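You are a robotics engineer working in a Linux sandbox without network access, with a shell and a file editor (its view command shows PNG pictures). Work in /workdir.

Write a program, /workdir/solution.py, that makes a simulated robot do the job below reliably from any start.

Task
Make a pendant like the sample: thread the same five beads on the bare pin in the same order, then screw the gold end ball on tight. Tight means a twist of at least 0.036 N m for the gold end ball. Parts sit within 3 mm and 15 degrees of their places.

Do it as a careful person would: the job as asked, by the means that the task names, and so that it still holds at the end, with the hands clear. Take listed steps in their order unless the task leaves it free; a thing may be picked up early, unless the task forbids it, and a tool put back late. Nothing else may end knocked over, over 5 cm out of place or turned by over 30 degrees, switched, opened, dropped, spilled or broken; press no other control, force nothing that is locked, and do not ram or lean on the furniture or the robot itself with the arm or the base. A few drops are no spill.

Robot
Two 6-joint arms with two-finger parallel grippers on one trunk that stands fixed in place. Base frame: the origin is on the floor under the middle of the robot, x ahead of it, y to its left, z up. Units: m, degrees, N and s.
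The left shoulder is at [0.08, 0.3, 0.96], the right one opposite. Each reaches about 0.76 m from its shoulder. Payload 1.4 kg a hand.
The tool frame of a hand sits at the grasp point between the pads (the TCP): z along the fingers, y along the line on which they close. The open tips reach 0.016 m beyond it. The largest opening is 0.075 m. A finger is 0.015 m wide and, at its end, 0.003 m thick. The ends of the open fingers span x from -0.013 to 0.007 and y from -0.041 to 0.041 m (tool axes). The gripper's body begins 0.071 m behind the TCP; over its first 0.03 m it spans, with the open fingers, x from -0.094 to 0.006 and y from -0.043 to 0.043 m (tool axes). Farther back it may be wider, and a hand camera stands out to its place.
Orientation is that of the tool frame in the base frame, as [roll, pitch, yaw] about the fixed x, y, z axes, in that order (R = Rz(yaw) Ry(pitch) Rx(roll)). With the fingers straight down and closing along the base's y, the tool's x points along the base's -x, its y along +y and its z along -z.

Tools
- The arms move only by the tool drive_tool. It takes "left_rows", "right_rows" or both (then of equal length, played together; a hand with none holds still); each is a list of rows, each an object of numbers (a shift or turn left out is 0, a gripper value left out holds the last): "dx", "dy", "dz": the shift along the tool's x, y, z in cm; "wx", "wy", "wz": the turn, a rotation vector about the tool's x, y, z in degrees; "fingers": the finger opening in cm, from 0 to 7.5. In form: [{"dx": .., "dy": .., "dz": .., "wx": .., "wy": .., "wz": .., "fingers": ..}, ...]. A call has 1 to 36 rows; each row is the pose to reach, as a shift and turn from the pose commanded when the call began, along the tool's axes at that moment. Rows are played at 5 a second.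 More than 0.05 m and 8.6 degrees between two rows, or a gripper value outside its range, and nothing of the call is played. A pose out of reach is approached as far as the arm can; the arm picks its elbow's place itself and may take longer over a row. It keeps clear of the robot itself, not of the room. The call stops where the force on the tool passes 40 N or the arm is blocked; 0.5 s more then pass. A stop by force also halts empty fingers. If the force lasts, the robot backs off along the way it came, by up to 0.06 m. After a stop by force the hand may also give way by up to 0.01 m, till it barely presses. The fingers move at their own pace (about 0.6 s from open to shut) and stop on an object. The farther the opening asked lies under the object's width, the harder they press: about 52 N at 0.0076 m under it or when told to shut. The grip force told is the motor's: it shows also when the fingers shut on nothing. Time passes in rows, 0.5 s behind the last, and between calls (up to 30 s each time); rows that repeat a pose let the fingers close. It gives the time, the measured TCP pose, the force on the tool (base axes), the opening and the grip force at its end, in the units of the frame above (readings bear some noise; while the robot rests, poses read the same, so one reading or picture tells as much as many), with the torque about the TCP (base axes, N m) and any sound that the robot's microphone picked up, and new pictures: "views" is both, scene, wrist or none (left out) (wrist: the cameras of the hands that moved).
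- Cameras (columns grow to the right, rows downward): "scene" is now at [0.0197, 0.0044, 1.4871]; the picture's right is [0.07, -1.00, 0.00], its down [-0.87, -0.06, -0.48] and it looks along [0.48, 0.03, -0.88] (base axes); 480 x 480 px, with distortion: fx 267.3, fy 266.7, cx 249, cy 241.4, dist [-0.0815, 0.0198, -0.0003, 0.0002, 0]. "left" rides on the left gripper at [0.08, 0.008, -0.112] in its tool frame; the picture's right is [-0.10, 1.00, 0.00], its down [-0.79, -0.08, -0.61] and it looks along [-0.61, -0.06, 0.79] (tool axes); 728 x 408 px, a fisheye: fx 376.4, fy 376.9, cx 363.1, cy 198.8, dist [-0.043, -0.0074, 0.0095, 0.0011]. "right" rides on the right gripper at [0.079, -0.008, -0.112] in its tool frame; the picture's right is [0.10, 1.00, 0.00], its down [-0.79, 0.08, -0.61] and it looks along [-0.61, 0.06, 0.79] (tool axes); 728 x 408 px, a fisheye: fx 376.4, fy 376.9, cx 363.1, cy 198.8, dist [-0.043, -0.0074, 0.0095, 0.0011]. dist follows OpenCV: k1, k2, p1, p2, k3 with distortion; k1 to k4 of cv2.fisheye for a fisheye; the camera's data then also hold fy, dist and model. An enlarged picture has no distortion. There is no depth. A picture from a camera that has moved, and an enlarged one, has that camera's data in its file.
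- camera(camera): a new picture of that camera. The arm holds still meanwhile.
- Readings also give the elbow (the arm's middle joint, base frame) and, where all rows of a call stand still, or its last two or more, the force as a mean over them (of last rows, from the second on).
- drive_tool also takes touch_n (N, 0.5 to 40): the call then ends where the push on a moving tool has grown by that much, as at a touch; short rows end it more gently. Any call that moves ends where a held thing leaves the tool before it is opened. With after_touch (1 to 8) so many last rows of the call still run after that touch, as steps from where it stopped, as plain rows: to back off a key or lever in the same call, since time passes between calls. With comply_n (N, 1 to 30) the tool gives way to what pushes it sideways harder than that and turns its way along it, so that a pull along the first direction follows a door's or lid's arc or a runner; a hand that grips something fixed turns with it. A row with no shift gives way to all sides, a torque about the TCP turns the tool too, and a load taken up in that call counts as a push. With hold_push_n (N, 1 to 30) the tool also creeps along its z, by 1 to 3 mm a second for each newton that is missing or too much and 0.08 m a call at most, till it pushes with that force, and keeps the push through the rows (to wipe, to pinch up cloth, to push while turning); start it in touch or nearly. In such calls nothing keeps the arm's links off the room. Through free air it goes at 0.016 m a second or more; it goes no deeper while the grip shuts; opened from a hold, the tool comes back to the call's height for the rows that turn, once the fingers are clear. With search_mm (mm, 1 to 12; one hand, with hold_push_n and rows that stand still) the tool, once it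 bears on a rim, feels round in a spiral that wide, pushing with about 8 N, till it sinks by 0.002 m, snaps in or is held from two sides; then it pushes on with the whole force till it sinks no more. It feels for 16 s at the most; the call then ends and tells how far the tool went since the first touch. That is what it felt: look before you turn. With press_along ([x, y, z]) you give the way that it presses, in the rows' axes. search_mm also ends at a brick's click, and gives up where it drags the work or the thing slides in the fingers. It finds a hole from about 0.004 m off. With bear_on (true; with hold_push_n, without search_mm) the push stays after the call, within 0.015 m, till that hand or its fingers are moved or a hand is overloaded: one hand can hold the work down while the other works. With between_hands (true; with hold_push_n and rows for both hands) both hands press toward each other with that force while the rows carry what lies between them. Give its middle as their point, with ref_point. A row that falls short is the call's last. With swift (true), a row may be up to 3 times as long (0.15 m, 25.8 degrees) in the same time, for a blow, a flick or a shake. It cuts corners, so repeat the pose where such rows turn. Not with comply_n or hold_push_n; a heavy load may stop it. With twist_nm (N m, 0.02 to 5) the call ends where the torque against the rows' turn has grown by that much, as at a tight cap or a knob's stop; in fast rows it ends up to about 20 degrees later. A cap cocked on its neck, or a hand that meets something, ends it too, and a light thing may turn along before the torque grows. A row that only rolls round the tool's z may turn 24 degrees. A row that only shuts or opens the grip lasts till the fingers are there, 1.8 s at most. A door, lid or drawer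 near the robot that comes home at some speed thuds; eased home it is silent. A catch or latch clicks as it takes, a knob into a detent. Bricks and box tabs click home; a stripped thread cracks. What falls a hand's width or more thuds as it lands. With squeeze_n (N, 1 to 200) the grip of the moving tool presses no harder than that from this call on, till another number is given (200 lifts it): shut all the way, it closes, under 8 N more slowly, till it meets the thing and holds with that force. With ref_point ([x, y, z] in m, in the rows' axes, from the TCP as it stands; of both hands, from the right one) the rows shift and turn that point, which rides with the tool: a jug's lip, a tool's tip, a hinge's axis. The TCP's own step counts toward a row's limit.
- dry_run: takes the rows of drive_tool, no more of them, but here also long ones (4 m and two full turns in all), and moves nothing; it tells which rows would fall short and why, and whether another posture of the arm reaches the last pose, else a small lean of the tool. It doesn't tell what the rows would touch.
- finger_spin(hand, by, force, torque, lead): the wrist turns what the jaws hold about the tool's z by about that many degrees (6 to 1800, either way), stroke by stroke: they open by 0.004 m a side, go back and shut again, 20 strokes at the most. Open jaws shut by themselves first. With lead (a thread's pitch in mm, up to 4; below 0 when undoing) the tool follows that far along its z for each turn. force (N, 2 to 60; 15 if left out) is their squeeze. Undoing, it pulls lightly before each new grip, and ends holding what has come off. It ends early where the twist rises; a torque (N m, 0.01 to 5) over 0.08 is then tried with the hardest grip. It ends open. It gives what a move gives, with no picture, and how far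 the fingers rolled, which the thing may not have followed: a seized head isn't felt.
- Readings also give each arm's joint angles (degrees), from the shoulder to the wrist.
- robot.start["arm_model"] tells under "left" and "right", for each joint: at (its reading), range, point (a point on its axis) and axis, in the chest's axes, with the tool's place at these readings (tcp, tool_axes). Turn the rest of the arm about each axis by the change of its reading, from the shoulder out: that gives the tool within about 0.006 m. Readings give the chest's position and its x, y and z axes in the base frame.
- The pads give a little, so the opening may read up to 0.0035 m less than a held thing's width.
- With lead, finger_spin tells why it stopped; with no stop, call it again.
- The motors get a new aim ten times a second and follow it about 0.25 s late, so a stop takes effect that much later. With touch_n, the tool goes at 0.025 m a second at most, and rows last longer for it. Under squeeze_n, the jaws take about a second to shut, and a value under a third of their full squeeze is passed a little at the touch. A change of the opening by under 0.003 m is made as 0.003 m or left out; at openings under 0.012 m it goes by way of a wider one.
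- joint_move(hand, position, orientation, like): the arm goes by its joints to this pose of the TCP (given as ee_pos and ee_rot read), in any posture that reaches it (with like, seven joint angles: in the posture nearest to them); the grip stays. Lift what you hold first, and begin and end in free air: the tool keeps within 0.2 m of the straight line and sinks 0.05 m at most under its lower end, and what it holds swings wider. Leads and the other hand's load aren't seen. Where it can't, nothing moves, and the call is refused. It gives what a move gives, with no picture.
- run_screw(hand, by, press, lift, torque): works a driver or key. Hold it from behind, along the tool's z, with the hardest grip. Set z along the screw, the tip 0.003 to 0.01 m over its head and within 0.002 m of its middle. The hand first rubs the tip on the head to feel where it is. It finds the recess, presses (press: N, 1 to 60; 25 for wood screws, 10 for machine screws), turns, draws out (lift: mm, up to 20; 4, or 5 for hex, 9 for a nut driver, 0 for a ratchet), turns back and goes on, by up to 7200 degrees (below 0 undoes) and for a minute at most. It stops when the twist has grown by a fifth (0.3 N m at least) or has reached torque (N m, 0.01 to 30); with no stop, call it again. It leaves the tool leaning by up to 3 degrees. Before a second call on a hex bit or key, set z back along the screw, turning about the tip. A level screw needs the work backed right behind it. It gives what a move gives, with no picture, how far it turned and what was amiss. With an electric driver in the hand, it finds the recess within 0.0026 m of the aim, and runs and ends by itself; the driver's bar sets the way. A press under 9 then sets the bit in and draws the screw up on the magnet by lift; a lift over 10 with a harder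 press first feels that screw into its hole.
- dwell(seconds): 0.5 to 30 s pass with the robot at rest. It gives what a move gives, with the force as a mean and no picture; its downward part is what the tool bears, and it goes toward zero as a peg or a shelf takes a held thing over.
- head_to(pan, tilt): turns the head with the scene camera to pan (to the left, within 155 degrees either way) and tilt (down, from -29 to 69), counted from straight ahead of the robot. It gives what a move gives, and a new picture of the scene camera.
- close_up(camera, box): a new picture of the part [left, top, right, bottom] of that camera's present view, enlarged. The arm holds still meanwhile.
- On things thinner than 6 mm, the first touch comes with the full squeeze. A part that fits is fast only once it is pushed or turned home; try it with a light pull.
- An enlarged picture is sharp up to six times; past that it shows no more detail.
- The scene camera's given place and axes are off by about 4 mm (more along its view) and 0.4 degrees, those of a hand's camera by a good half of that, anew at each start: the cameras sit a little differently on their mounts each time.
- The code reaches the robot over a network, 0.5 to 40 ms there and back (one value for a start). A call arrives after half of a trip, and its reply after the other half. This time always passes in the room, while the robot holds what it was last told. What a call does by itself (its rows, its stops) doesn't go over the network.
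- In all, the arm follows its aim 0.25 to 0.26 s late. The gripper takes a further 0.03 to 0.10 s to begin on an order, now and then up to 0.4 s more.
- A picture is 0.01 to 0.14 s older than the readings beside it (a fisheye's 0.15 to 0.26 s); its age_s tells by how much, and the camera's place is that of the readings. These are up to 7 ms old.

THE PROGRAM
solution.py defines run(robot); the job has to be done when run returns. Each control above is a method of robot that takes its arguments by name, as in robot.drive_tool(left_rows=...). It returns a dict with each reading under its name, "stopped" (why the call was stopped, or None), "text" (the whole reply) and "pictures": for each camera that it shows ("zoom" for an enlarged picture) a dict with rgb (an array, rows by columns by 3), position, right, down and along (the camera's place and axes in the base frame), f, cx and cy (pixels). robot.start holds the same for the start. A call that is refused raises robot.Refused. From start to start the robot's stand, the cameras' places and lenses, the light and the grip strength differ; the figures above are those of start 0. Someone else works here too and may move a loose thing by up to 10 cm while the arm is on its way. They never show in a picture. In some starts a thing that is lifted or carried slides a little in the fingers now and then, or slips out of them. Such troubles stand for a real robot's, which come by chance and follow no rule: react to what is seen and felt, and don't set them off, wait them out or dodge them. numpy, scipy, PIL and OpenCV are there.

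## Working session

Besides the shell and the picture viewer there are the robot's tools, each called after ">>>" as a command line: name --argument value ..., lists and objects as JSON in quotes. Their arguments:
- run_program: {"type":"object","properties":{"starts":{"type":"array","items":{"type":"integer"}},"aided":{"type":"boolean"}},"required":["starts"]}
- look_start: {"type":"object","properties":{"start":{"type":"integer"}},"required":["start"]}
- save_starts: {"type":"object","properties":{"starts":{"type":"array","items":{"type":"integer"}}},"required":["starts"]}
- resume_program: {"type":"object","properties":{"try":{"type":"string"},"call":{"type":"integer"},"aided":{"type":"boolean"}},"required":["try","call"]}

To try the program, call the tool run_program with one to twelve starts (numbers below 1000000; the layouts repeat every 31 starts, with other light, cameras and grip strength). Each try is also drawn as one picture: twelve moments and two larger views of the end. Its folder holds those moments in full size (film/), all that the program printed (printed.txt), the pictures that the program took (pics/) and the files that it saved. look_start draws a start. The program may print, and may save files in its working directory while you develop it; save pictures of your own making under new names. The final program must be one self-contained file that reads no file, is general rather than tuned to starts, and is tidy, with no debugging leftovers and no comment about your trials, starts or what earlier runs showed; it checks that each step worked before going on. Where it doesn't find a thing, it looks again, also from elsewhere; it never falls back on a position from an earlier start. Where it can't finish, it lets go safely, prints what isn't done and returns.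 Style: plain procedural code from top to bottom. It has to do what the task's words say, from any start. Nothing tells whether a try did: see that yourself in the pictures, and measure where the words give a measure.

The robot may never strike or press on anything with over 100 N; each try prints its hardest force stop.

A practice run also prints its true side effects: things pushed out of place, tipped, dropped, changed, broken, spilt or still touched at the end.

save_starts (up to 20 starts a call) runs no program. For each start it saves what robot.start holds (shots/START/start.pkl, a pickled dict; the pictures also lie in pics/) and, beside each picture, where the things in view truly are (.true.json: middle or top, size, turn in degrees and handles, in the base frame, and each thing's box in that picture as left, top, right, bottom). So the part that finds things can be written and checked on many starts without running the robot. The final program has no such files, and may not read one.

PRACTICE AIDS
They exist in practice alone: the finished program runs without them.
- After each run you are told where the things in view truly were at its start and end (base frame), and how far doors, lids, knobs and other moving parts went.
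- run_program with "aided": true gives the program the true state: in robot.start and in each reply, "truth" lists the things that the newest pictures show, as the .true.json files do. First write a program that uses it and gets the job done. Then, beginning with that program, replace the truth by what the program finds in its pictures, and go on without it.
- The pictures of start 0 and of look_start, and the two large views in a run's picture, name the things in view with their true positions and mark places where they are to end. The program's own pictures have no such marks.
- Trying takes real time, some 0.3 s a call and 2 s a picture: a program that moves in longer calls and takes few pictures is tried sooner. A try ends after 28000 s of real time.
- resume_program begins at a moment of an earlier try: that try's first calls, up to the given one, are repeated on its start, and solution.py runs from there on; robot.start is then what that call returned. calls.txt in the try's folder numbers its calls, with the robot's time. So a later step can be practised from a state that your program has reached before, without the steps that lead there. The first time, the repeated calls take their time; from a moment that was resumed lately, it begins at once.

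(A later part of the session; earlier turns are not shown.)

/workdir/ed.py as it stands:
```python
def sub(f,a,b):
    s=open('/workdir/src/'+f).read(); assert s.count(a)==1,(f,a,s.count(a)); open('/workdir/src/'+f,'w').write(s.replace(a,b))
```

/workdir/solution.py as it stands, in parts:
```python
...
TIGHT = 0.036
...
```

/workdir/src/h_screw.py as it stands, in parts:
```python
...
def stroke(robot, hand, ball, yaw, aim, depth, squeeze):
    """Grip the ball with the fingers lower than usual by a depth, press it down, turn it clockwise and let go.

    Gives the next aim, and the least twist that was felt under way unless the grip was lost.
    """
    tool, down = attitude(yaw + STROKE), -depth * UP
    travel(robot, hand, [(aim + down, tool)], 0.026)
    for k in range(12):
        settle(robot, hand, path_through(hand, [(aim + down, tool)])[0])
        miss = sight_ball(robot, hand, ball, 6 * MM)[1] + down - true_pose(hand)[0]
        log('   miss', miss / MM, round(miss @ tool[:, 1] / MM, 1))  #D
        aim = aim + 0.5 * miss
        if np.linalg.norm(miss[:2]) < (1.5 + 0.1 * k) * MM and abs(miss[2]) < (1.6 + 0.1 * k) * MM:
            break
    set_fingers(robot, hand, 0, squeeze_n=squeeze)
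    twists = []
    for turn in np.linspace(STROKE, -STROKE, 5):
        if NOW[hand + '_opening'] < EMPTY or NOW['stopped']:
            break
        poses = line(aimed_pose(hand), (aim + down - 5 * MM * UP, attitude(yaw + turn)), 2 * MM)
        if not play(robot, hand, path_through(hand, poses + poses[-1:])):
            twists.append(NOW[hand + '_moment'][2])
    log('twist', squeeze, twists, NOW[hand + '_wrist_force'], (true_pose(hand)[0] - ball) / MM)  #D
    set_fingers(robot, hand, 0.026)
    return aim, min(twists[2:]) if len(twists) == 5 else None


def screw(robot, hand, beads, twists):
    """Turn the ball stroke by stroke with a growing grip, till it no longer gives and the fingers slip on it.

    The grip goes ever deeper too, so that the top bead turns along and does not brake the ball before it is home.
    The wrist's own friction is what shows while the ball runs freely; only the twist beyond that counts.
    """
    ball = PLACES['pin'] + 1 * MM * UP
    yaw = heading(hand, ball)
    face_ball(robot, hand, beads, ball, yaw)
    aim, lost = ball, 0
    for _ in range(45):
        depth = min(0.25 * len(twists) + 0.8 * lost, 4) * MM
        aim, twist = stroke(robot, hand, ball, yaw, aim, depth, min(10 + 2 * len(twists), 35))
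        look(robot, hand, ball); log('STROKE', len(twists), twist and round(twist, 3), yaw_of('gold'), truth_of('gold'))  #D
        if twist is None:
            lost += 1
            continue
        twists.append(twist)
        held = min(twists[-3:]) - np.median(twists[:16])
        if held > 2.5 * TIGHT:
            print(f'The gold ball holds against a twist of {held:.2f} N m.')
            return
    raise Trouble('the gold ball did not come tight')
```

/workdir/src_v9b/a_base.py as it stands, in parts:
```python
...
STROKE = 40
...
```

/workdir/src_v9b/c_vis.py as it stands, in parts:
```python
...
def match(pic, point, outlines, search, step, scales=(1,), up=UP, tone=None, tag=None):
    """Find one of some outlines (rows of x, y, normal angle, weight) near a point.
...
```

>>> run_program --starts '[3168,217013]' --aided true

```text
start 3168: the program ran to its end; ended at 722 s after 528 calls; force stops 0; side effects: none; picture: runs/068_start3168/film.png
truly, at the start (base frame, m): green glass bead middle [0.405, 0.06, 0.824], turned -90.0 degrees; fluted silver bead middle [0.325, -0.16, 0.823], turned -90.0 degrees; white pearl bead middle [0.33, 0.105, 0.825], turned -90.0 degrees; pink glass bead middle [0.405, 0.105, 0.824], turned -90.0 degrees; black glass bead middle [0.33, 0.015, 0.823], turned -90.0 degrees; gold end ball middle [0.325, -0.205, 0.826], turned -90.0 degrees; sample pendant middle [0.425, -0.185, 0.861], turned -90.0 degrees; terminal enter key middle [0.551, -0.224, 0.827], slid to -0.0 (shut 0.0, open 0.002); terminal zero key middle [0.551, -0.2, 0.827], slid to -0.0 (shut 0.0, open 0.002); terminal nine key middle [0.572, -0.224, 0.827], slid to -0.0 (shut 0.0, open 0.002); terminal clear key middle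 [0.551, -0.176, 0.827], slid to -0.0 (shut 0.0, open 0.002); terminal eight key middle [0.572, -0.2, 0.827], slid to -0.0 (shut 0.0, open 0.002); red glass bead middle [0.325, -0.115, 0.823], turned -90.0 degrees; terminal six key middle [0.593, -0.224, 0.827], slid to -0.0 (shut 0.0, open 0.002); packing drawer middle [0.453, 0.2, 0.699], slid to 0.0 (shut 0.0, open 0.28); terminal seven key middle [0.572, -0.176, 0.827], slid to -0.0 (shut 0.0, open 0.002)
truly, at the end (base frame, m): green glass bead middle [0.406, 0.06, 0.824], turned -90.0 degrees; white pearl bead middle [0.331, 0.105, 0.825], turned -90.0 degrees; pink glass bead middle [0.406, 0.105, 0.824], turned -90.0 degrees; black glass bead middle [0.331, 0.015, 0.823], turned -90.0 degrees; gold end ball middle [0.376, -0.05, 0.896], turned 80.0 degrees; sample pendant middle [0.426, -0.185, 0.861], turned -90.0 degrees; terminal enter key middle [0.551, -0.224, 0.827], slid to -0.0 (shut 0.0, open 0.002); terminal zero key middle [0.551, -0.2, 0.827], slid to -0.0 (shut 0.0, open 0.002); terminal nine key middle [0.572, -0.224, 0.827], slid to -0.0 (shut 0.0, open 0.002); terminal eight key middle [0.572, -0.2, 0.827], slid to -0.0 (shut 0.0, open 0.002); terminal clear key middle [0.551, -0.176, 0.827], slid to -0.0 (shut 0.0, open 0.002); terminal six key middle [0.593, -0.224, 0.827], slid to -0.0 (shut 0.0, open 0.002); terminal seven key middle [0.572, -0.176, 0.827], slid to -0.0 (shut 0.0, open 0.002); terminal five key middle [0.593, -0.2, 0.827], slid to -0.0 (shut 0.0, open 0.002); packing drawer middle [0.453, 0.2, 0.699], slid to 0.0 (shut 0.0, open 0.28); terminal three key middle [0.614, -0.224, 0.827], slid to -0.0 (shut 0.0, open 0.002)
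truly, parts that move: terminal enter key slides from 0 (shut) to 2 (open) mm: -0 at the start, -0 to -0 on the way, -0 at the end; terminal zero key slides from 0 (shut) to 2 (open) mm: -0 at the start, -0 to -0 on the way, -0 at the end; terminal nine key slides from 0 (shut) to 2 (open) mm: -0 at the start, -0 to -0 on the way, -0 at the end; terminal clear key slides from 0 (shut) to 2 (open) mm: -0 at the start, -0 to -0 on the way, -0 at the end; terminal eight key slides from 0 (shut) to 2 (open) mm: -0 at the start, -0 to -0 on the way, -0 at the end; terminal six key slides from 0 (shut) to 2 (open) mm: -0 at the start, -0 to -0 on the way, -0 at the end; packing drawer slides from 0 (shut) to 280 (open) mm: 0 at the start, 0 to 0 on the way, 0 at the end; terminal seven key slides from 0 (shut) to 2 (open) mm: -0 at the start, -0 to -0 on the way, -0 at the end

start 217013: the program ran to its end; ended at 722 s after 538 calls; force stops 0; side effects: none; picture: runs/068_start217013/film.png
truly, at the start (base frame, m): green glass bead middle [0.505, 0.01, 0.824], turned -90.0 degrees; fluted silver bead middle [0.425, -0.21, 0.823], turned -90.0 degrees; white pearl bead middle [0.43, 0.055, 0.825], turned -90.0 degrees; pink glass bead middle [0.505, 0.055, 0.824], turned -90.0 degrees; black glass bead middle [0.43, -0.035, 0.823], turned -90.0 degrees; gold end ball middle [0.425, -0.255, 0.826], turned -90.0 degrees; sample pendant middle [0.525, -0.235, 0.861], turned -90.0 degrees; red glass bead middle [0.425, -0.165, 0.823], turned -90.0 degrees; bare pendant pin middle [0.475, -0.1, 0.857], turned -90.0 degrees; bead board middle [0.475, -0.1, 0.816], turned -90.0 degrees; terminal enter key middle [0.651, -0.274, 0.827], slid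 to -0.0 (shut 0.0, open 0.002); terminal zero key middle [0.651, -0.25, 0.827], slid to -0.0 (shut 0.0, open 0.002); terminal clear key middle [0.651, -0.226, 0.827], slid to -0.0 (shut 0.0, open 0.002); terminal nine key middle [0.672, -0.274, 0.827], slid to -0.0 (shut 0.0, open 0.002); terminal eight key middle [0.672, -0.25, 0.827], slid to -0.0 (shut 0.0, open 0.002); packing drawer middle [0.553, 0.15, 0.699], slid to 0.0 (shut 0.0, open 0.28)
truly, at the end (base frame, m): green glass bead middle [0.506, 0.01, 0.824], turned -90.0 degrees; fluted silver bead middle [0.425, -0.21, 0.823], turned -90.0 degrees; white pearl bead middle [0.431, 0.055, 0.825], turned -90.0 degrees; pink glass bead middle [0.506, 0.055, 0.824], turned -90.0 degrees; black glass bead middle [0.431, -0.035, 0.823], turned -90.0 degrees; gold end ball middle [0.475, -0.1, 0.896], turned 79.0 degrees; sample pendant middle [0.525, -0.235, 0.861], turned -90.0 degrees; red glass bead middle [0.425, -0.165, 0.823], turned -90.0 degrees; bare pendant pin middle [0.475, -0.1, 0.857], turned -90.0 degrees; terminal enter key middle [0.651, -0.274, 0.827], slid to -0.0 (shut 0.0, open 0.002); bead board middle [0.475, -0.1, 0.816], turned -90.0 degrees; terminal zero key middle [0.651, -0.25, 0.827], slid to -0.0 (shut 0.0, open 0.002); terminal nine key middle [0.672, -0.274, 0.827], slid to -0.0 (shut 0.0, open 0.002); terminal clear key middle [0.651, -0.226, 0.827], slid to -0.0 (shut 0.0, open 0.002); terminal eight key middle [0.672, -0.25, 0.827], slid to -0.0 (shut 0.0, open 0.002); terminal six key middle [0.693, -0.274, 0.827], slid to -0.0 (shut 0.0, open 0.002)
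truly, parts that move: terminal enter key slides from 0 (shut) to 2 (open) mm: -0 at the start, -0 to -0 on the way, -0 at the end; terminal zero key slides from 0 (shut) to 2 (open) mm: -0 at the start, -0 to -0 on the way, -0 at the end; terminal clear key slides from 0 (shut) to 2 (open) mm: -0 at the start, -0 to -0 on the way, -0 at the end; terminal nine key slides from 0 (shut) to 2 (open) mm: -0 at the start, -0 to -0 on the way, -0 at the end; terminal eight key slides from 0 (shut) to 2 (open) mm: -0 at the start, -0 to -0 on the way, -0 at the end; packing drawer slides from 0 (shut) to 280 (open) mm: 0 at the start, 0 to 0 on the way, 0 at the end; terminal seven key slides from 0 (shut) to 2 (open) mm: -0 at the start, -0 to -0 on the way, -0 at the end; terminal six key slides from 0 (shut) to 2 (open) mm: -0 at the start, -0 to -0 on the way, -0 at the end
```

```bash
cd /workdir && for r in runs/068*; do echo == $r; grep " X " $r/dbg.txt | cut -c8-200; done
```

```text
== runs/068_start217013
X start (-75, 98, [92, 105]) (-90, 57, [19, 96])
X 10 deep 0.0 dz -5 /0.03/h-0.9 /0.03/h-1.3 /0.02/h-1.9 /0.01/h-2.2 /0.03/h-2.1 end (-154, 98, [91, 105]) (-92, 57, [19, 96])
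X 12 deep 0.25 dz -5 /0.02/h1.2 /0.01/h0.5 /0.08/h0.2 /0.01/h-0.3 /0.04/h-0.3 end (129, 98, [91, 105]) (-90, 57, [19, 96])
X 14 deep 0.5 dz -5 /0.00/h-1.2 /0.06/h-1.9 /0.03/h-1.9 /0.10/h-2.4 /0.06/h-2.3 end (51, 98, [91, 105]) (-91, 57, [19, 96])
X 16 deep 0.75 dz -5 /0.01/h-1.2 /0.06/h-1.5 /0.06/h-1.9 /0.03/h-2.3 /0.04/h-2.2 end (-28, 98, [91, 104]) (-91, 57, [19, 96])
X 18 deep 1.0 dz -5 /0.00/h-0.2 /0.01/h-0.8 /0.05/h-1.1 /0.06/h-1.3 /0.05/h-1.1 end (-108, 98, [91, 104]) (-90, 57, [19, 96])
X 20 deep 1.25 dz -5 /-0.03/h-1.7 /0.04/h-1.9 /0.00/h-2.2 /0.07/h-2.2 /0.07/h-2.3 end (174, 97, [91, 104]) (-91, 57, [19, 96])
X 22 deep 1.5 dz -5 /-0.02/h-0.5 /0.01/h-0.8 /0.03/h-1.2 /0.04/h-1.3 /0.05/h-1.5 end (95, 97, [90, 104]) (-91, 57, [19, 96])
X 24 deep 1.75 dz -5 /0.02/h-1.0 /0.02/h-1.6 /0.04/h-2.2 /0.00/h-2.1 /0.09/h-1.7 end (16, 97, [90, 104]) (-90, 57, [19, 96])
X 26 deep 2.0 dz -5 /-0.03/h-3.9 /0.09/h-3.8 /0.03/h-4.3 /0.05/h-4.6 /0.07/h-4.6 end (-63, 97, [90, 104]) (-90, 57, [19, 96])
X 28 deep 2.25 dz -5 /0.00/h-3.4 /0.03/h-3.8 /0.05/h-4.2 /0.03/h-4.7 /0.01/h-4.3 end (-142, 97, [90, 104]) (-90, 57, [19, 96])
X 30 deep 2.5 dz -5 /0.01/h-3.1 /0.06/h-3.2 /0.07/h-3.7 /0.03/h-4.0 /0.04/h-3.8 end (139, 97, [90, 103]) (-92, 57, [19, 96])
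X 32 deep 2.75 dz -5 /-0.02/h-2.5 /0.06/h-2.9 /0.01/h-3.0 /0.04/h-3.3 /0.05/h-3.3 end (61, 96, [90, 103]) (-91, 57, [19, 96])
X 34 deep 3.0 dz -5 /0.01/h-5.7 /0.03/h-6.4 /0.06/h-6.2 /0.08/h-6.4 /0.06/h-6.2 end (-17, 96, [90, 103]) (-90, 57, [19, 96])
X 35 deep 3.25 dz -5 /-0.05/h-5.8 /0.02/h-6.0 /0.03/h-6.2 /0.04/h-6.4 /0.06/h-6.4 end (-95, 96, [89, 103]) (-91, 57, [19, 96])
X 35 deep 3.5 dz -5 /0.01/h-4.6 /0.03/h-5.0 /0.03/h-5.2 /0.05/h-5.5 /0.04/h-5.3 end (-174, 96, [89, 103]) (-92, 57, [19, 96])
X 35 deep 3.75 dz -5 /0.03/h-5.3 /0.01/h-5.9 /0.05/h-6.0 /0.03/h-6.1 /0.02/h-6.2 end (107, 96, [89, 103]) (-91, 57, [19, 96])
X 35 deep 4.0 dz -5 /-0.05/h-4.6 /0.00/h-5.2 /0.04/h-5.4 /0.02/h-5.6 /0.05/h-5.6 end (28, 96, [89, 102]) (-91, 57, [19, 96])
X 35 deep 4 dz -5 28/0.00/h-5.2 9/0.05/h-5.7 -11/0.04/h-6.0 -31/0.05/h-6.2 -51/0.04/h-6.2 end (-51, 96, [89, 102]) (-92, 57, [19, 96])
X 35 deep 4 dz -5 -50/0.02/h-5.3 -70/0.07/h-5.7 -78/0.20/h-5.8 -78/0.21/h-6.4 -79/0.22/h-6.1 end (-77, 96, [89, 102]) (-92, 57, [19, 96])
X 35 deep 4 dz -5 -76/-0.03/h-6.4 -78/0.16/h-6.6 -79/0.10/h-7.1 -78/0.15/h-7.5 -79/0.18/h-7.5 end (-77, 96, [89, 102]) (-92, 57, [19, 96])
X 35 deep 4 dz -5 -76/-0.01/h-4.9 -78/0.13/h-5.2 -79/0.25/h-5.6 -78/0.18/h-5.4 -78/0.18/h-5.7 end (-77, 96, [89, 102]) (-92, 57, [19, 96])
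X 35 deep 4 dz -5 -76/-0.03/h-5.8 -78/0.08/h-6.0 -79/0.26/h-6.3 -78/0.19/h-6.6 -79/0.18/h-6.5 end (-77, 96, [89, 102]) (-92, 57, [19, 96])
X 35 deep 4 dz -5 -76/-0.01/h-5.6 -78/0.13/h-5.6 -79/0.23/h-6.1 -78/0.17/h-6.3 -78/0.17/h-6.0 end (-77, 96, [89, 102]) (-92, 57, [19, 96])
X 35 deep 4 dz -5 -77/0.02/h-6.4 -78/0.12/h-6.6 -78/0.22/h-6.8 -78/0.17/h-7.3 -78/0.18/h-7.0 end (-77, 96, [89, 102]) (-92, 57, [19, 96])
X 35 deep 4 dz -5 -76/0.02/h-6.5 -77/0.12/h-6.8 -78/0.16/h-7.2 -78/0.18/h-7.3 -78/0.19/h-7.3 end (-77, 96, [89, 102]) (-92, 57, [19, 96])
X 35 deep 4 dz -5 -77/-0.04/h-5.0 -78/0.13/h-5.2 -79/0.23/h-5.3 -78/0.17/h-5.8 -78/0.18/h-5.6 end (-77, 96, [89, 102]) (-92, 57, [19, 96])
X 35 deep 6 dz -5 -76/-0.01/h-7.2 -78/0.15/h-7.8 -79/0.23/h-8.0 -78/0.14/h-8.2 -78/0.16/h-8.1 end (-77, 96, [89, 102]) (-92, 57, [19, 96])
X 35 deep 2 dz -14 -76/0.04/h-4.3 -76/0.11/h-4.7 -77/0.20/h-4.8 -78/0.17/h-5.2 -79/0.16/h-4.9 end (-77, 96, [89, 102]) (-92, 57, [19, 96])
X 35 deep -2 dz -5 -76/0.02/h1.5 -78/0.15/h1.2 -79/0.24/h0.8 -78/0.19/h0.4 -79/0.19/h0.5 end (-77, 96, [89, 102]) (-92, 57, [19, 96])
X 35 deep 3 dz 3 -75/-0.04/h-3.5 -78/0.14/h-4.1 -79/0.24/h-4.2 -79/0.22/h-4.4 -79/0.18/h-4.0 end (-76, 96, [89, 102]) (-91, 57, [19, 96])
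X 20 deep 2 dz -2 -76/-0.01/h-4.8 -58/-0.05/h-5.2 -38/-0.03/h-5.0 -18/-0.04/h-4.9 2/-0.03/h-4.2 end (1, 96, [89, 102]) (-89, 57, [19, 96])
X 20 deep 2 dz -2 1/-0.03/h-4.9 21/-0.01/h-5.1 41/-0.09/h-5.0 61/-0.05/h-3.6 81/-0.04/h-3.2 end (79, 96, [89, 103]) (-90, 57, [19, 96])
== runs/068_start3168
X start (-78, 98, [92, 105]) (-90, 57, [19, 96])
X 10 deep 0.0 dz -5 /-0.03/h-0.3 /0.05/h0.9 /0.05/h1.2 /-0.03/h0.5 /0.02/h-1.2 end (-158, 98, [91, 105]) (-90, 57, [19, 96])
X 12 deep 0.25 dz -5 /0.01/h-1.5 /0.04/h-0.1 /0.06/h0.1 /0.02/h-0.6 /0.05/h-2.6 end (122, 98, [91, 105]) (-90, 57, [19, 96])
X 14 deep 0.5 dz -5 /0.03/h-1.1 /0.04/h0.5 /0.03/h0.6 /0.07/h-0.2 /0.05/h-1.6 end (43, 98, [91, 105]) (-90, 57, [19, 96])
X 16 deep 0.75 dz -5 /-0.01/h-2.3 /0.01/h-1.0 /0.03/h-0.4 /0.06/h-1.5 /0.04/h-3.3 end (-34, 98, [91, 104]) (-90, 57, [19, 96])
X 18 deep 1.0 dz -5 /-0.02/h-3.1 /0.04/h-1.6 /0.09/h-1.3 /0.06/h-2.0 /0.00/h-3.9 end (-114, 98, [91, 104]) (-90, 57, [19, 96])
X 20 deep 1.25 dz -5 /0.00/h-3.9 /0.00/h-2.3 /0.04/h-2.4 /0.04/h-3.0 /0.04/h-4.6 end (167, 97, [91, 104]) (-90, 57, [19, 96])
X 22 deep 1.5 dz -5 /-0.01/h-2.4 /0.08/h-0.8 /0.00/h-0.5 /0.04/h-1.4 /0.04/h-3.1 end (87, 97, [90, 104]) (-90, 57, [19, 96])
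X 24 deep 1.75 dz -5 /0.02/h-2.9 /0.07/h-1.7 /0.05/h-1.5 /0.05/h-2.1 /0.02/h-3.8 end (9, 97, [90, 104]) (-90, 57, [19, 96])
X 26 deep 2.0 dz -5 /-0.04/h-4.6 /0.04/h-3.2 /0.05/h-2.7 /0.00/h-3.2 /-0.01/h-5.1 end (-70, 97, [90, 104]) (-90, 57, [19, 96])
X 28 deep 2.25 dz -5 /-0.01/h-4.1 /-0.01/h-2.7 /0.06/h-2.6 /0.07/h-3.1 /0.04/h-4.9 end (-150, 97, [90, 104]) (-90, 57, [19, 96])
X 30 deep 2.5 dz -5 /0.00/h-5.2 /0.05/h-4.2 /0.07/h-3.7 /0.04/h-4.3 /0.00/h-6.1 end (131, 97, [90, 103]) (-90, 57, [19, 96])
X 32 deep 2.75 dz -5 /-0.05/h-3.6 /0.04/h-2.4 /0.03/h-2.0 /0.05/h-2.4 /0.04/h-4.2 end (52, 96, [90, 103]) (-90, 57, [19, 96])
X 34 deep 3.0 dz -5 /0.02/h-5.2 /0.02/h-3.6 /0.06/h-3.3 /0.01/h-4.2 /0.07/h-5.6 end (-27, 96, [90, 103]) (-90, 57, [19, 96])
X 35 deep 3.25 dz -5 /-0.02/h-5.3 /0.01/h-3.9 /0.06/h-3.5 /0.06/h-4.1 /0.03/h-6.2 end (-106, 96, [89, 103]) (-90, 57, [19, 96])
X 35 deep 3.5 dz -5 /0.00/h-5.4 /0.08/h-4.2 /0.04/h-3.7 /0.07/h-4.4 /0.04/h-6.1 end (174, 96, [89, 103]) (-90, 57, [19, 96])
X 35 deep 3.75 dz -5 /0.00/h-5.5 /0.06/h-4.4 /0.06/h-3.8 /0.04/h-4.7 /0.02/h-6.5 end (95, 96, [89, 103]) (-90, 57, [19, 96])
X 35 deep 4.0 dz -5 /-0.03/h-7.5 /0.01/h-5.9 /0.05/h-5.6 /0.04/h-6.5 /0.07/h-7.9 end (17, 96, [89, 102]) (-90, 57, [19, 96])
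X 35 deep 4 dz -5 17/0.00/h-8.4 -3/0.06/h-7.3 -23/0.02/h-6.9 -43/0.04/h-7.4 -63/0.08/h-9.2 end (-62, 96, [89, 102]) (-90, 57, [19, 96])
X 35 deep 4 dz -5 -62/0.02/h-8.2 -81/0.12/h-6.8 -81/0.15/h-6.3 -82/0.25/h-7.2 -81/0.14/h-8.8 end (-80, 96, [89, 102]) (-92, 57, [19, 96])
X 35 deep 4 dz -5 -79/0.03/h-8.2 -82/0.23/h-6.7 -81/0.16/h-6.8 -82/0.20/h-7.5 -81/0.13/h-9.1 end (-80, 96, [89, 102]) (-91, 57, [19, 96])
X 35 deep 4 dz -5 -79/-0.02/h-7.7 -82/0.17/h-6.6 -81/0.19/h-6.5 -82/0.20/h-7.1 -81/0.18/h-8.9 end (-80, 96, [89, 102]) (-91, 57, [19, 96])
X 35 deep 4 dz -5 -80/-0.01/h-7.3 -82/0.17/h-6.1 -81/0.18/h-6.0 -82/0.22/h-6.7 -81/0.13/h-8.4 end (-80, 96, [89, 102]) (-91, 57, [19, 96])
X 35 deep 4 dz -5 -79/-0.01/h-6.7 -82/0.18/h-5.7 -81/0.15/h-5.5 -82/0.27/h-6.0 -81/0.14/h-7.7 end (-80, 96, [89, 102]) (-91, 57, [19, 96])
X 35 deep 4 dz -5 -80/0.01/h-6.5 -82/0.20/h-5.5 -81/0.14/h-5.1 -82/0.24/h-5.9 -81/0.07/h-7.8 end (-79, 96, [89, 102]) (-91, 57, [19, 96])
X 35 deep 4 dz -5 -79/-0.01/h-7.9 -82/0.20/h-6.6 -81/0.18/h-6.5 -82/0.24/h-7.4 -81/0.12/h-9.2 end (-80, 96, [89, 102]) (-91, 57, [19, 96])
X 35 deep 4 dz -5 -79/-0.03/h-6.5 -82/0.21/h-5.5 -81/0.14/h-5.5 -82/0.17/h-6.0 -81/0.13/h-7.9 end (-79, 96, [89, 102]) (-91, 57, [19, 96])
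X 35 deep 6 dz -5 -79/0.00/h-9.9 -82/0.22/h-8.8 -81/0.09/h-8.5 -82/0.24/h-9.5 -81/0.13/h-11.1 end (-80, 96, [89, 102]) (-92, 57, [19, 96])
X 35 deep 2 dz -14 -80/-0.02/h-5.1 -81/0.22/h-3.7 -79/0.19/h-3.7 -81/0.19/h-4.4 -81/0.17/h-6.5 end (-79, 96, [89, 102]) (-90, 57, [19, 96])
X 35 deep -2 dz -5 -78/0.00/h-1.8 -82/0.21/h-1.3 -81/0.15/h-0.6 -82/0.19/h-1.4 -81/0.15/h-2.9 end (-80, 96, [89, 102]) (-92, 57, [19, 96])
X 35 deep 3 dz 3 -80/0.00/h-6.4 -82/0.23/h-5.1 -82/0.10/h-5.0 -82/0.20/h-5.3 -82/0.15/h-6.9 end (-79, 96, [89, 102]) (-91, 57, [19, 96])
X 20 deep 2 dz -2 -79/0.00/h-7.0 -60/-0.05/h-5.4 -40/-0.10/h-4.5 -20/-0.06/h-4.8 0/-0.06/h-5.3 end (0, 96, [89, 102]) (-90, 57, [19, 96])
X 20 deep 2 dz -2 0/0.04/h-6.1 19/-0.07/h-4.4 39/-0.05/h-3.5 59/-0.02/h-3.9 80/-0.08/h-5.0 end (80, 96, [89, 103]) (-89, 57, [19, 96])
```

```bash
cd /workdir && for r in runs/066* runs/064* runs/061*; do echo -n "$r "; grep STROKE $r/dbg.txt | python3 -c "
import sys,re
o=[]
for l in sys.stdin:
    m=re.match(r' *[\d.]+ STROKE (\d+) (\S+) (\S+) \(\[(.*?)\], (\d+)',l)
    o.append((m.group(3),m.group(4).split(', ')[2]))
print(''.join({'-1':'-','-2':'='}.get(z,z) for y,z in o), o[0][0], [y for y,z in o[17:27]], o[-1][0])
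"; done; grep -h "TRUTH" runs/059*/dbg.txt | cut -c1-1500
```

```text
runs/066_start217013 222221111110000000------- -154 ['-58', '-133', '149', '104', '27', '5', '5', '5'] 5
runs/066_start3101 222221111110000000-------- -161 ['-66', '-144', '138', '61', '22', '-4', '-4', '-4', '-4'] -4
runs/066_start3138 222221111110000000---------- -160 ['-58', '-135', '166', '135', '88', '48', '16', '0', '0', '2'] 0
runs/066_start3168 222221111110000000---------------- -158 ['-60', '-136', '146', '68', '-10', '-80', '-80', '-80', '-80', '-80'] -80
runs/066_start3195 222221111110000000------- -157 ['-62', '-140', '154', '75', '29', '-5', '-5', '-6'] -6
runs/066_start714256 222221111110000000---------------- -161 ['-63', '-141', '141', '62', '8', '8', '8', '8', '8', '8'] 8
runs/064_start217013 222221111110000000---- -163 ['-67', '-144', '152', '147', '141'] 141
runs/064_start3101 222221111110000000------ -160 ['-66', '-145', '162', '136', '133', '129', '126'] 126
runs/064_start3138 222221111110000000------------------- -160 ['-64', '-141', '179', '169', '164', '160', '162', '117', '114', '112'] -4
runs/064_start3168 222221111110000000--------- -157 ['-64', '-142', '144', '138', '67', '65', '8', '4', '3', '3'] 3
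runs/064_start3195 222221111110000000---- -159 ['-62', '-139', '167', '154', '147'] 147
runs/064_start714256 222221111110000000------------ -161 ['-66', '-144', '174', '97', '93', '90', '61', '22', '21', '-4'] -5
runs/061_start217013 222221111110000000------------------ -155 ['-56', '-133', '156', '103', '88', '84', '80', '56', '53', '51'] 0
runs/061_start3101 222221111110000000----------------- -161 ['-63', '-140', '164', '158', '116', '113', '110', '111', '107', '81'] 10
runs/061_start3138 222221111110000000----- -160 ['-64', '-141', '173', '168', '163', '159'] 159
runs/061_start3168 222221111110000000---------- -157 ['-61', '-139', '160', '144', '66', '64', '32', '31', '30', '-1'] -1
runs/061_start3195 222221111110000000-------------- -162 ['-64', '-141', '166', '144', '137', '136', '115', '111', '106', '102'] 54
runs/061_start714256 222221111110000000--------------- -162 ['-63', '-141', '161', '156', '151', '146', '98', '68', '67', '65'] 18
 374.8 TRUTH [{'name': 'green glass bead', 'centre': [0.425, -0.15, 0.841], 'size': [0.016, 0.015, 0.011], 'yaw': -96.0, 'tilt': 0, 'foot_top_z': [0.836, 0.847]}, {'name': 'fluted silver bead', 'centre': [0.426, -0.15, 0.851], 'size': [0.015, 0.014, 0.009], 'yaw': -81.0, 'tilt': 0, 'foot_top_z': [0.847, 0.856]}, {'name': 'white pearl bead', 'centre': [0.425, -0.15, 0.862], 'size': [0.017, 0.016, 0.013], 'yaw': -109.0, 'tilt': 0, 'foot_top_z': [0.856, 0.869]}, {'name': 'pink glass bead', 'centre': [0.425, -0.15, 0.874], 'size': [0.016, 0.015, 0.011], 'yaw': -102.0, 'tilt': 0, 'foot_top_z': [0.869, 0.88]}, {'name': 'black glass bead', 'centre': [0.424, -0.15, 0.884], 'size': [0.014, 0.013, 0.009], 'yaw': -100.0, 'tilt': 0, 'foot_top_z': [0.88, 0.889]}, {'name': 'gold end ball', 'centre': [0.425, -0.15, 0.898], 'size': [0.014, 0.014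, 0.014], 'yaw': -71.0, 'tilt': 0, 'foot_top_z': [0.892, 0.905]}, {'name': 'bare pendant pin', 'centre': [0.425, -0.15, 0.857], 'size': [0.012, 0.012, 0.077], 'yaw': -90.0, 'tilt': 0, 'foot_top_z': [0.819, 0.896]}, {'name': 'bead board', 'centre': [0.425, -0.15, 0.816], 'size': [0.38, 0.19, 0.033], 'yaw': -90.0, 'tilt': 0, 'foot_top_z': [0.8, 0.833]}, {'name': 'red glass bead', 'centre': [0.375, -0.215, 0.823], 'size': [0.014, 0.013, 0.009], 'yaw': -90.0, 'tilt': 0, 'foot_top_z': [0.819, 0.828]}, {'name': 'blue glass bead', 'centre': [0.38, -0.04, 0.824], 'size': [0.016, 0.015, 0.011], 'yaw': -90.0, 'tilt': 0, 'foot_top_z': [0.819, 0.83]}, {'name': 's
```

```bash
cd /workdir && python3 - <<'EOF'
import glob,re,numpy as np
for r in sorted(glob.glob('runs/066*')):
    M=[];Y=[]
    for l in open(r+'/dbg.txt'):
        m=re.match(r' *[\d.]+ twist (\d+) (\[.*?\])',l)
        if m: tw=eval(m.group(2))
        m=re.match(r' *[\d.]+ STROKE (\d+) (\S+) (\S+)',l)
        if m and len(tw)==5: M.append(np.mean(tw[1:])); Y.append(int(m.group(3)))
    b=np.median(M[:16]); print(r,round(b,3),'max free',round(max(M[:18])-b,3),[f'{y}:{m-b:.3f}' for y,m in zip(Y[18:],M[18:])])
EOF
```

```text
runs/066_start217013 0.036 max free 0.019 ['-133:0.026', '149:0.014', '104:0.081', '27:0.014', '5:0.096', '5:0.131', '5:0.124']
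runs/066_start3101 0.044 max free 0.031 ['-144:0.041', '138:0.014', '61:0.016', '22:0.091', '-4:0.074', '-4:0.166', '-4:0.144', '-4:0.166']
runs/066_start3138 0.046 max free 0.026 ['-135:0.036', '166:0.091', '135:0.124', '88:0.071', '48:0.109', '16:0.051', '0:0.146', '0:0.171', '0:0.166']
runs/066_start3168 0.048 max free 0.02 ['-136:0.007', '146:0.007', '68:0.045', '-10:0.040', '-80:0.080', '-80:0.115', '-80:0.123', '-80:0.120', '-80:0.135', '-80:0.150', '-80:0.138', '-80:0.163', '-80:0.140', '-80:0.113', '-80:0.148', '-80:0.143']
runs/066_start3195 0.038 max free 0.017 ['-140:0.057', '154:0.030', '75:0.025', '29:0.082', '-5:0.140', '-5:0.163', '-6:0.163']
runs/066_start714256 0.04 max free 0.02 ['-141:0.003', '141:0.007', '62:0.030', '8:0.058', '8:0.087', '8:0.173', '8:0.145', '8:0.095', '8:0.127', '8:0.125', '8:0.090', '8:0.098', '8:0.108', '7:0.128', '8:0.142', '8:0.105']
```

```bash
cd /workdir && python3 - <<'EOF'
from ed import sub
sub('h_screw.py',"Gives the next aim, and the least twist that was felt under way unless the grip was lost.","Gives the next aim, and the mean twist that was felt unless the grip was lost.")
sub('h_screw.py',"return aim, min(twists[2:]) if len(twists) == 5 else None","return aim, np.mean(twists[1:]) if len(twists) == 5 else None")
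sub('h_screw.py','''    """Turn the ball stroke by stroke with a growing grip, till it no longer gives and the fingers slip on it.

    The grip goes ever deeper too, so that the top bead turns along and does not brake the ball before it is home.
''','''    """Turn the ball stroke by stroke with an ever harder and deeper grip, till the fingers only slip on it.

''')
sub('h_screw.py',"held = min(twists[-3:]) - np.median(twists[:16])\n        if held > 2.5 * TIGHT:","held = min(twists[-5:]) - np.median(twists[:16])\n        if held > 2 * TIGHT:")
EOF
sed -n '/^def stroke/,$p' src/h_screw.py; python3 final.py && python3 -m py_compile solution.py && cp solution.py final_v10.py && rm -rf src_v10 && cp -r src src_v10
python3 -c "
for s in (190350,230145,281202,333343,444457,505553,555557,627223,690007,737431,808099,909108): print(s,s%31,end='; ')"
```

```text
def stroke(robot, hand, ball, yaw, aim, depth, squeeze):
    """Grip the ball with the fingers lower than usual by a depth, press it down, turn it clockwise and let go.

    Gives the next aim, and the mean twist that was felt unless the grip was lost.
    """
    tool, down = attitude(yaw + STROKE), -depth * UP
    travel(robot, hand, [(aim + down, tool)], 0.026)
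    for k in range(12):
        settle(robot, hand, path_through(hand, [(aim + down, tool)])[0])
        miss = sight_ball(robot, hand, ball, 6 * MM)[1] + down - true_pose(hand)[0]
        log('   miss', miss / MM, round(miss @ tool[:, 1] / MM, 1))  #D
        aim = aim + 0.5 * miss
        if np.linalg.norm(miss[:2]) < (1.5 + 0.1 * k) * MM and abs(miss[2]) < (1.6 + 0.1 * k) * MM:
            break
    set_fingers(robot, hand, 0, squeeze_n=squeeze)
    twists = []
    for turn in np.linspace(STROKE, -STROKE, 5):
        if NOW[hand + '_opening'] < EMPTY or NOW['stopped']:
            break
        poses = line(aimed_pose(hand), (aim + down - 5 * MM * UP, attitude(yaw + turn)), 2 * MM)
        if not play(robot, hand, path_through(hand, poses + poses[-1:])):
            twists.append(NOW[hand + '_moment'][2])
    log('twist', squeeze, twists, NOW[hand + '_wrist_force'], (true_pose(hand)[0] - ball) / MM)  #D
    set_fingers(robot, hand, 0.026)
    return aim, np.mean(twists[1:]) if len(twists) == 5 else None


def screw(robot, hand, beads, twists):
    """Turn the ball stroke by stroke with an ever harder and deeper grip, till the fingers only slip on it.

    The wrist's own friction is what shows while the ball runs freely; only the twist beyond that counts.
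    """
    ball = PLACES['pin'] + 1 * MM * UP
    yaw = heading(hand, ball)
    face_ball(robot, hand, beads, ball, yaw)
    aim, lost = ball, 0
    for _ in range(45):
        depth = min(0.25 * len(twists) + 0.8 * lost, 4) * MM
        aim, twist = stroke(robot, hand, ball, yaw, aim, depth, min(10 + 2 * len(twists), 35))
        look(robot, hand, ball); log('STROKE', len(twists), twist and round(twist, 3), yaw_of('gold'), truth_of('gold'))  #D
        if twist is None:
            lost += 1
            continue
        twists.append(twist)
        held = min(twists[-5:]) - np.median(twists[:16])
        if held > 2 * TIGHT:
            print(f'The gold ball holds against a twist of {held:.2f} N m.')
            return
    raise Trouble('the gold ball did not come tight')
unused top: set()
long lines [] lines 1220
190350 10; 230145 1; 281202 1; 333343 0; 444457 10; 505553 5; 555557 6; 627223 0; 690007 9; 737431 3; 808099 22; 909108 2; 
```

>>> run_program --starts '[333343,230145,909108,737431,434004,505553,555557,651007,189108,280562,808099,945526]'

```text
start 333343: the program ran to its end; ended at 1009 s after 628 calls; force stops 0; side effects: none; picture: runs/069_start333343/film.png
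truly, at the start (base frame, m): green glass bead middle [0.455, 0.11, 0.824], turned -90.0 degrees; fluted silver bead middle [0.375, -0.11, 0.823], turned -90.0 degrees; white pearl bead middle [0.38, 0.155, 0.825], turned -90.0 degrees; pink glass bead middle [0.455, 0.155, 0.824], turned -90.0 degrees; black glass bead middle [0.38, 0.065, 0.823], turned -90.0 degrees; gold end ball middle [0.375, -0.155, 0.826], turned -90.0 degrees; sample pendant middle [0.475, -0.135, 0.861], turned -90.0 degrees; blue glass bead middle [0.38, 0.11, 0.824], turned -90.0 degrees; packing drawer middle [0.503, 0.25, 0.699], slid to 0.0 (shut 0.0, open 0.28); red glass bead middle [0.375, -0.065, 0.823], turned -90.0 degrees; terminal enter key middle [0.601, -0.174, 0.827], slid to -0.0 (shut 0.0, open 0.002); terminal zero key middle [0.601, -0.15, 0.827], slid to -0.0 (shut 0.0, open 0.002); terminal nine key middle [0.622, -0.174, 0.827], slid to -0.0 (shut 0.0, open 0.002); terminal clear key middle [0.601, -0.126, 0.827], slid to -0.0 (shut 0.0, open 0.002); terminal eight key middle [0.622, -0.15, 0.827], slid to -0.0 (shut 0.0, open 0.002); terminal six key middle [0.643, -0.174, 0.827], slid to -0.0 (shut 0.0, open 0.002)
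truly, at the end (base frame, m): green glass bead middle [0.426, 0.0, 0.841], turned -100.0 degrees; fluted silver bead middle [0.426, 0.0, 0.851], turned -96.0 degrees; white pearl bead middle [0.426, 0.001, 0.862], turned -113.0 degrees; pink glass bead middle [0.427, 0.001, 0.874], turned -129.0 degrees; black glass bead middle [0.427, 0.001, 0.884], turned -115.0 degrees; gold end ball middle [0.427, 0.001, 0.895], turned -2.0 degrees; sample pendant middle [0.476, -0.135, 0.861], turned -90.0 degrees; blue glass bead middle [0.383, 0.111, 0.824], turned -91.0 degrees; packing drawer middle [0.503, 0.25, 0.699], slid to 0.0 (shut 0.0, open 0.28); red glass bead middle [0.377, -0.064, 0.823], turned -91.0 degrees; terminal enter key middle [0.601, -0.174, 0.827], slid to -0.0 (shut 0.0, open 0.002); terminal zero key middle [0.601, -0.15, 0.827], slid to -0.0 (shut 0.0, open 0.002); terminal nine key middle [0.622, -0.174, 0.827], slid to -0.0 (shut 0.0, open 0.002); terminal eight key middle [0.622, -0.15, 0.827], slid to -0.0 (shut 0.0, open 0.002); terminal clear key middle [0.601, -0.126, 0.827], slid to -0.0 (shut 0.0, open 0.002); terminal six key middle [0.643, -0.174, 0.827], slid to -0.0 (shut 0.0, open 0.002)
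truly, parts that move: packing drawer slides from 0 (shut) to 280 (open) mm: 0 at the start, 0 to 0 on the way, 0 at the end; terminal enter key slides from 0 (shut) to 2 (open) mm: -0 at the start, -0 to -0 on the way, -0 at the end; terminal zero key slides from 0 (shut) to 2 (open) mm: -0 at the start, -0 to -0 on the way, -0 at the end; terminal nine key slides from 0 (shut) to 2 (open) mm: -0 at the start, -0 to -0 on the way, -0 at the end; terminal clear key slides from 0 (shut) to 2 (open) mm: -0 at the start, -0 to -0 on the way, -0 at the end; terminal eight key slides from 0 (shut) to 2 (open) mm: -0 at the start, -0 to -0 on the way, -0 at the end; terminal six key slides from 0 (shut) to 2 (open) mm: -0 at the start, -0 to -0 on the way, -0 at the end; terminal seven key slides from 0 (shut) to 2 (open) mm: -0 at the start, -0 to -0 on the way, -0 at the end
The gold ball holds against a twist of 0.09 N m.
Done: green, silver, white, pink, black and the gold ball, screwed tight.

start 230145: the program ran to its end; ended at 982 s after 613 calls; force stops 0; side effects: none; picture: runs/069_start230145/film.png
truly, at the start (base frame, m): green glass bead middle [0.505, 0.16, 0.824], turned -90.0 degrees; fluted silver bead middle [0.425, -0.06, 0.823], turned -90.0 degrees; white pearl bead middle [0.43, 0.205, 0.825], turned -90.0 degrees; pink glass bead middle [0.505, 0.205, 0.824], turned -90.0 degrees; black glass bead middle [0.43, 0.115, 0.823], turned -90.0 degrees; gold end ball middle [0.425, -0.105, 0.826], turned -90.0 degrees; blue glass bead middle [0.43, 0.16, 0.824], turned -90.0 degrees; packing drawer middle [0.553, 0.3, 0.699], slid to 0.0 (shut 0.0, open 0.28); sample pendant middle [0.525, -0.085, 0.861], turned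 -90.0 degrees; bare pendant pin middle [0.475, 0.05, 0.857], turned -90.0 degrees; bead board middle [0.475, 0.05, 0.816], turned -90.0 degrees; red glass bead middle [0.425, -0.015, 0.823], turned -90.0 degrees; terminal enter key middle [0.651, -0.124, 0.827], slid to -0.0 (shut 0.0, open 0.002); terminal zero key middle [0.651, -0.1, 0.827], slid to -0.0 (shut 0.0, open 0.002); terminal nine key middle [0.672, -0.124, 0.827], slid to -0.0 (shut 0.0, open 0.002); terminal clear key middle [0.651, -0.076, 0.827], slid to -0.0 (shut 0.0, open 0.002)
truly, at the end (base frame, m): green glass bead middle [0.476, 0.05, 0.841], turned -112.0 degrees; fluted silver bead middle [0.475, 0.05, 0.851], turned -136.0 degrees; white pearl bead middle [0.476, 0.05, 0.862], turned -176.0 degrees; pink glass bead middle [0.476, 0.05, 0.874], turned 148.0 degrees; black glass bead middle [0.476, 0.051, 0.884], turned -118.0 degrees; gold end ball middle [0.476, 0.05, 0.895], turned -43.0 degrees; blue glass bead middle [0.431, 0.16, 0.824], turned -90.0 degrees; packing drawer middle [0.553, 0.3, 0.699], slid to 0.0 (shut 0.0, open 0.28); sample pendant middle [0.525, -0.085, 0.861], turned -90.0 degrees; bare pendant pin middle [0.476, 0.05, 0.857], turned -92.0 degrees; bead board middle [0.476, 0.05, 0.816], turned -90.0 degrees; red glass bead middle [0.425, -0.015, 0.823], turned -90.0 degrees
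truly, parts that move: packing drawer slides from 0 (shut) to 280 (open) mm: 0 at the start, 0 to 0 on the way, 0 at the end; terminal enter key slides from 0 (shut) to 2 (open) mm: -0 at the start, -0 to -0 on the way, -0 at the end; terminal zero key slides from 0 (shut) to 2 (open) mm: -0 at the start, -0 to -0 on the way, -0 at the end; terminal nine key slides from 0 (shut) to 2 (open) mm: -0 at the start, -0 to -0 on the way, -0 at the end; terminal clear key slides from 0 (shut) to 2 (open) mm: -0 at the start, -0 to -0 on the way, -0 at the end; terminal eight key slides from 0 (shut) to 2 (open) mm: -0 at the start, -0 to -0 on the way, -0 at the end; terminal six key slides from 0 (shut) to 2 (open) mm: -0 at the start, -0 to -0 on the way, -0 at the end; terminal seven key slides from 0 (shut) to 2 (open) mm: -0 at the start, -0 to -0 on the way, -0 at the end
The gold ball holds against a twist of 0.11 N m.
Done: green, silver, white, pink, black and the gold ball, screwed tight.

start 909108: the program ran to its end; ended at 992 s after 623 calls; force stops 0; side effects: none; picture: runs/069_start909108/film.png
truly, at the start (base frame, m): green glass bead middle [0.455, 0.16, 0.824], turned -90.0 degrees; fluted silver bead middle [0.375, -0.06, 0.823], turned -90.0 degrees; white pearl bead middle [0.38, 0.205, 0.825], turned -90.0 degrees; pink glass bead middle [0.455, 0.205, 0.824], turned -90.0 degrees; black glass bead middle [0.38, 0.115, 0.823], turned -90.0 degrees; gold end ball middle [0.375, -0.105, 0.826], turned -90.0 degrees; blue glass bead middle [0.38, 0.16, 0.824], turned -90.0 degrees; packing drawer middle [0.503, 0.3, 0.699], slid to 0.0 (shut 0.0, open 0.28); sample pendant middle [0.475, -0.085, 0.861], turned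 -90.0 degrees; bare pendant pin middle [0.425, 0.05, 0.857], turned -90.0 degrees; bead board middle [0.425, 0.05, 0.816], turned -90.0 degrees; terminal enter key middle [0.601, -0.124, 0.827], slid to -0.0 (shut 0.0, open 0.002); terminal nine key middle [0.622, -0.124, 0.827], slid to -0.0 (shut 0.0, open 0.002); terminal zero key middle [0.601, -0.1, 0.827], slid to -0.0 (shut 0.0, open 0.002); red glass bead middle [0.375, -0.015, 0.823], turned -90.0 degrees; terminal eight key middle [0.622, -0.1, 0.827], slid to -0.0 (shut 0.0, open 0.002)
truly, at the end (base frame, m): green glass bead middle [0.427, 0.05, 0.841], turned -110.0 degrees; fluted silver bead middle [0.428, 0.051, 0.851], turned -96.0 degrees; white pearl bead middle [0.428, 0.051, 0.862], turned -142.0 degrees; pink glass bead middle [0.428, 0.05, 0.874], turned -180.0 degrees; black glass bead middle [0.428, 0.051, 0.884], turned 28.0 degrees; gold end ball middle [0.427, 0.051, 0.895], turned -52.0 degrees; blue glass bead middle [0.385, 0.162, 0.824], turned -92.0 degrees; packing drawer middle [0.503, 0.3, 0.699], slid to 0.0 (shut 0.0, open 0.28); sample pendant middle [0.474, -0.085, 0.861], turned -91.0 degrees; bare pendant pin middle [0.427, 0.051, 0.857], turned -93.0 degrees; bead board middle [0.427, 0.051, 0.816], turned -91.0 degrees; terminal enter key middle [0.601, -0.124, 0.827], slid to -0.0 (shut 0.0, open 0.002); red glass bead middle [0.376, -0.013, 0.823], turned -92.0 degrees; terminal nine key middle [0.622, -0.124, 0.827], slid to -0.0 (shut 0.0, open 0.002); terminal zero key middle [0.601, -0.1, 0.827], slid to -0.0 (shut 0.0, open 0.002); terminal six key middle [0.643, -0.124, 0.827], slid to -0.0 (shut 0.0, open 0.002)
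truly, parts that move: packing drawer slides from 0 (shut) to 280 (open) mm: 0 at the start, 0 to 0 on the way, 0 at the end; terminal enter key slides from 0 (shut) to 2 (open) mm: -0 at the start, -0 to -0 on the way, -0 at the end; terminal nine key slides from 0 (shut) to 2 (open) mm: -0 at the start, -0 to -0 on the way, -0 at the end; terminal zero key slides from 0 (shut) to 2 (open) mm: -0 at the start, -0 to -0 on the way, -0 at the end; terminal eight key slides from 0 (shut) to 2 (open) mm: -0 at the start, -0 to -0 on the way, -0 at the end; terminal six key slides from 0 (shut) to 2 (open) mm: -0 at the start, -0 to -0 on the way, -0 at the end; terminal clear key slides from 0 (shut) to 2 (open) mm: -0 at the start, -0 to -0 on the way, -0 at the end; terminal five key slides from 0 (shut) to 2 (open) mm: -0 at the start, -0 to -0 on the way, -0 at the end
The gold ball holds against a twist of 0.16 N m.
Done: green, silver, white, pink, black and the gold ball, screwed tight.

start 737431: the program ran to its end; ended at 923 s after 581 calls; force stops 0; side effects: none; picture: runs/069_start737431/film.png
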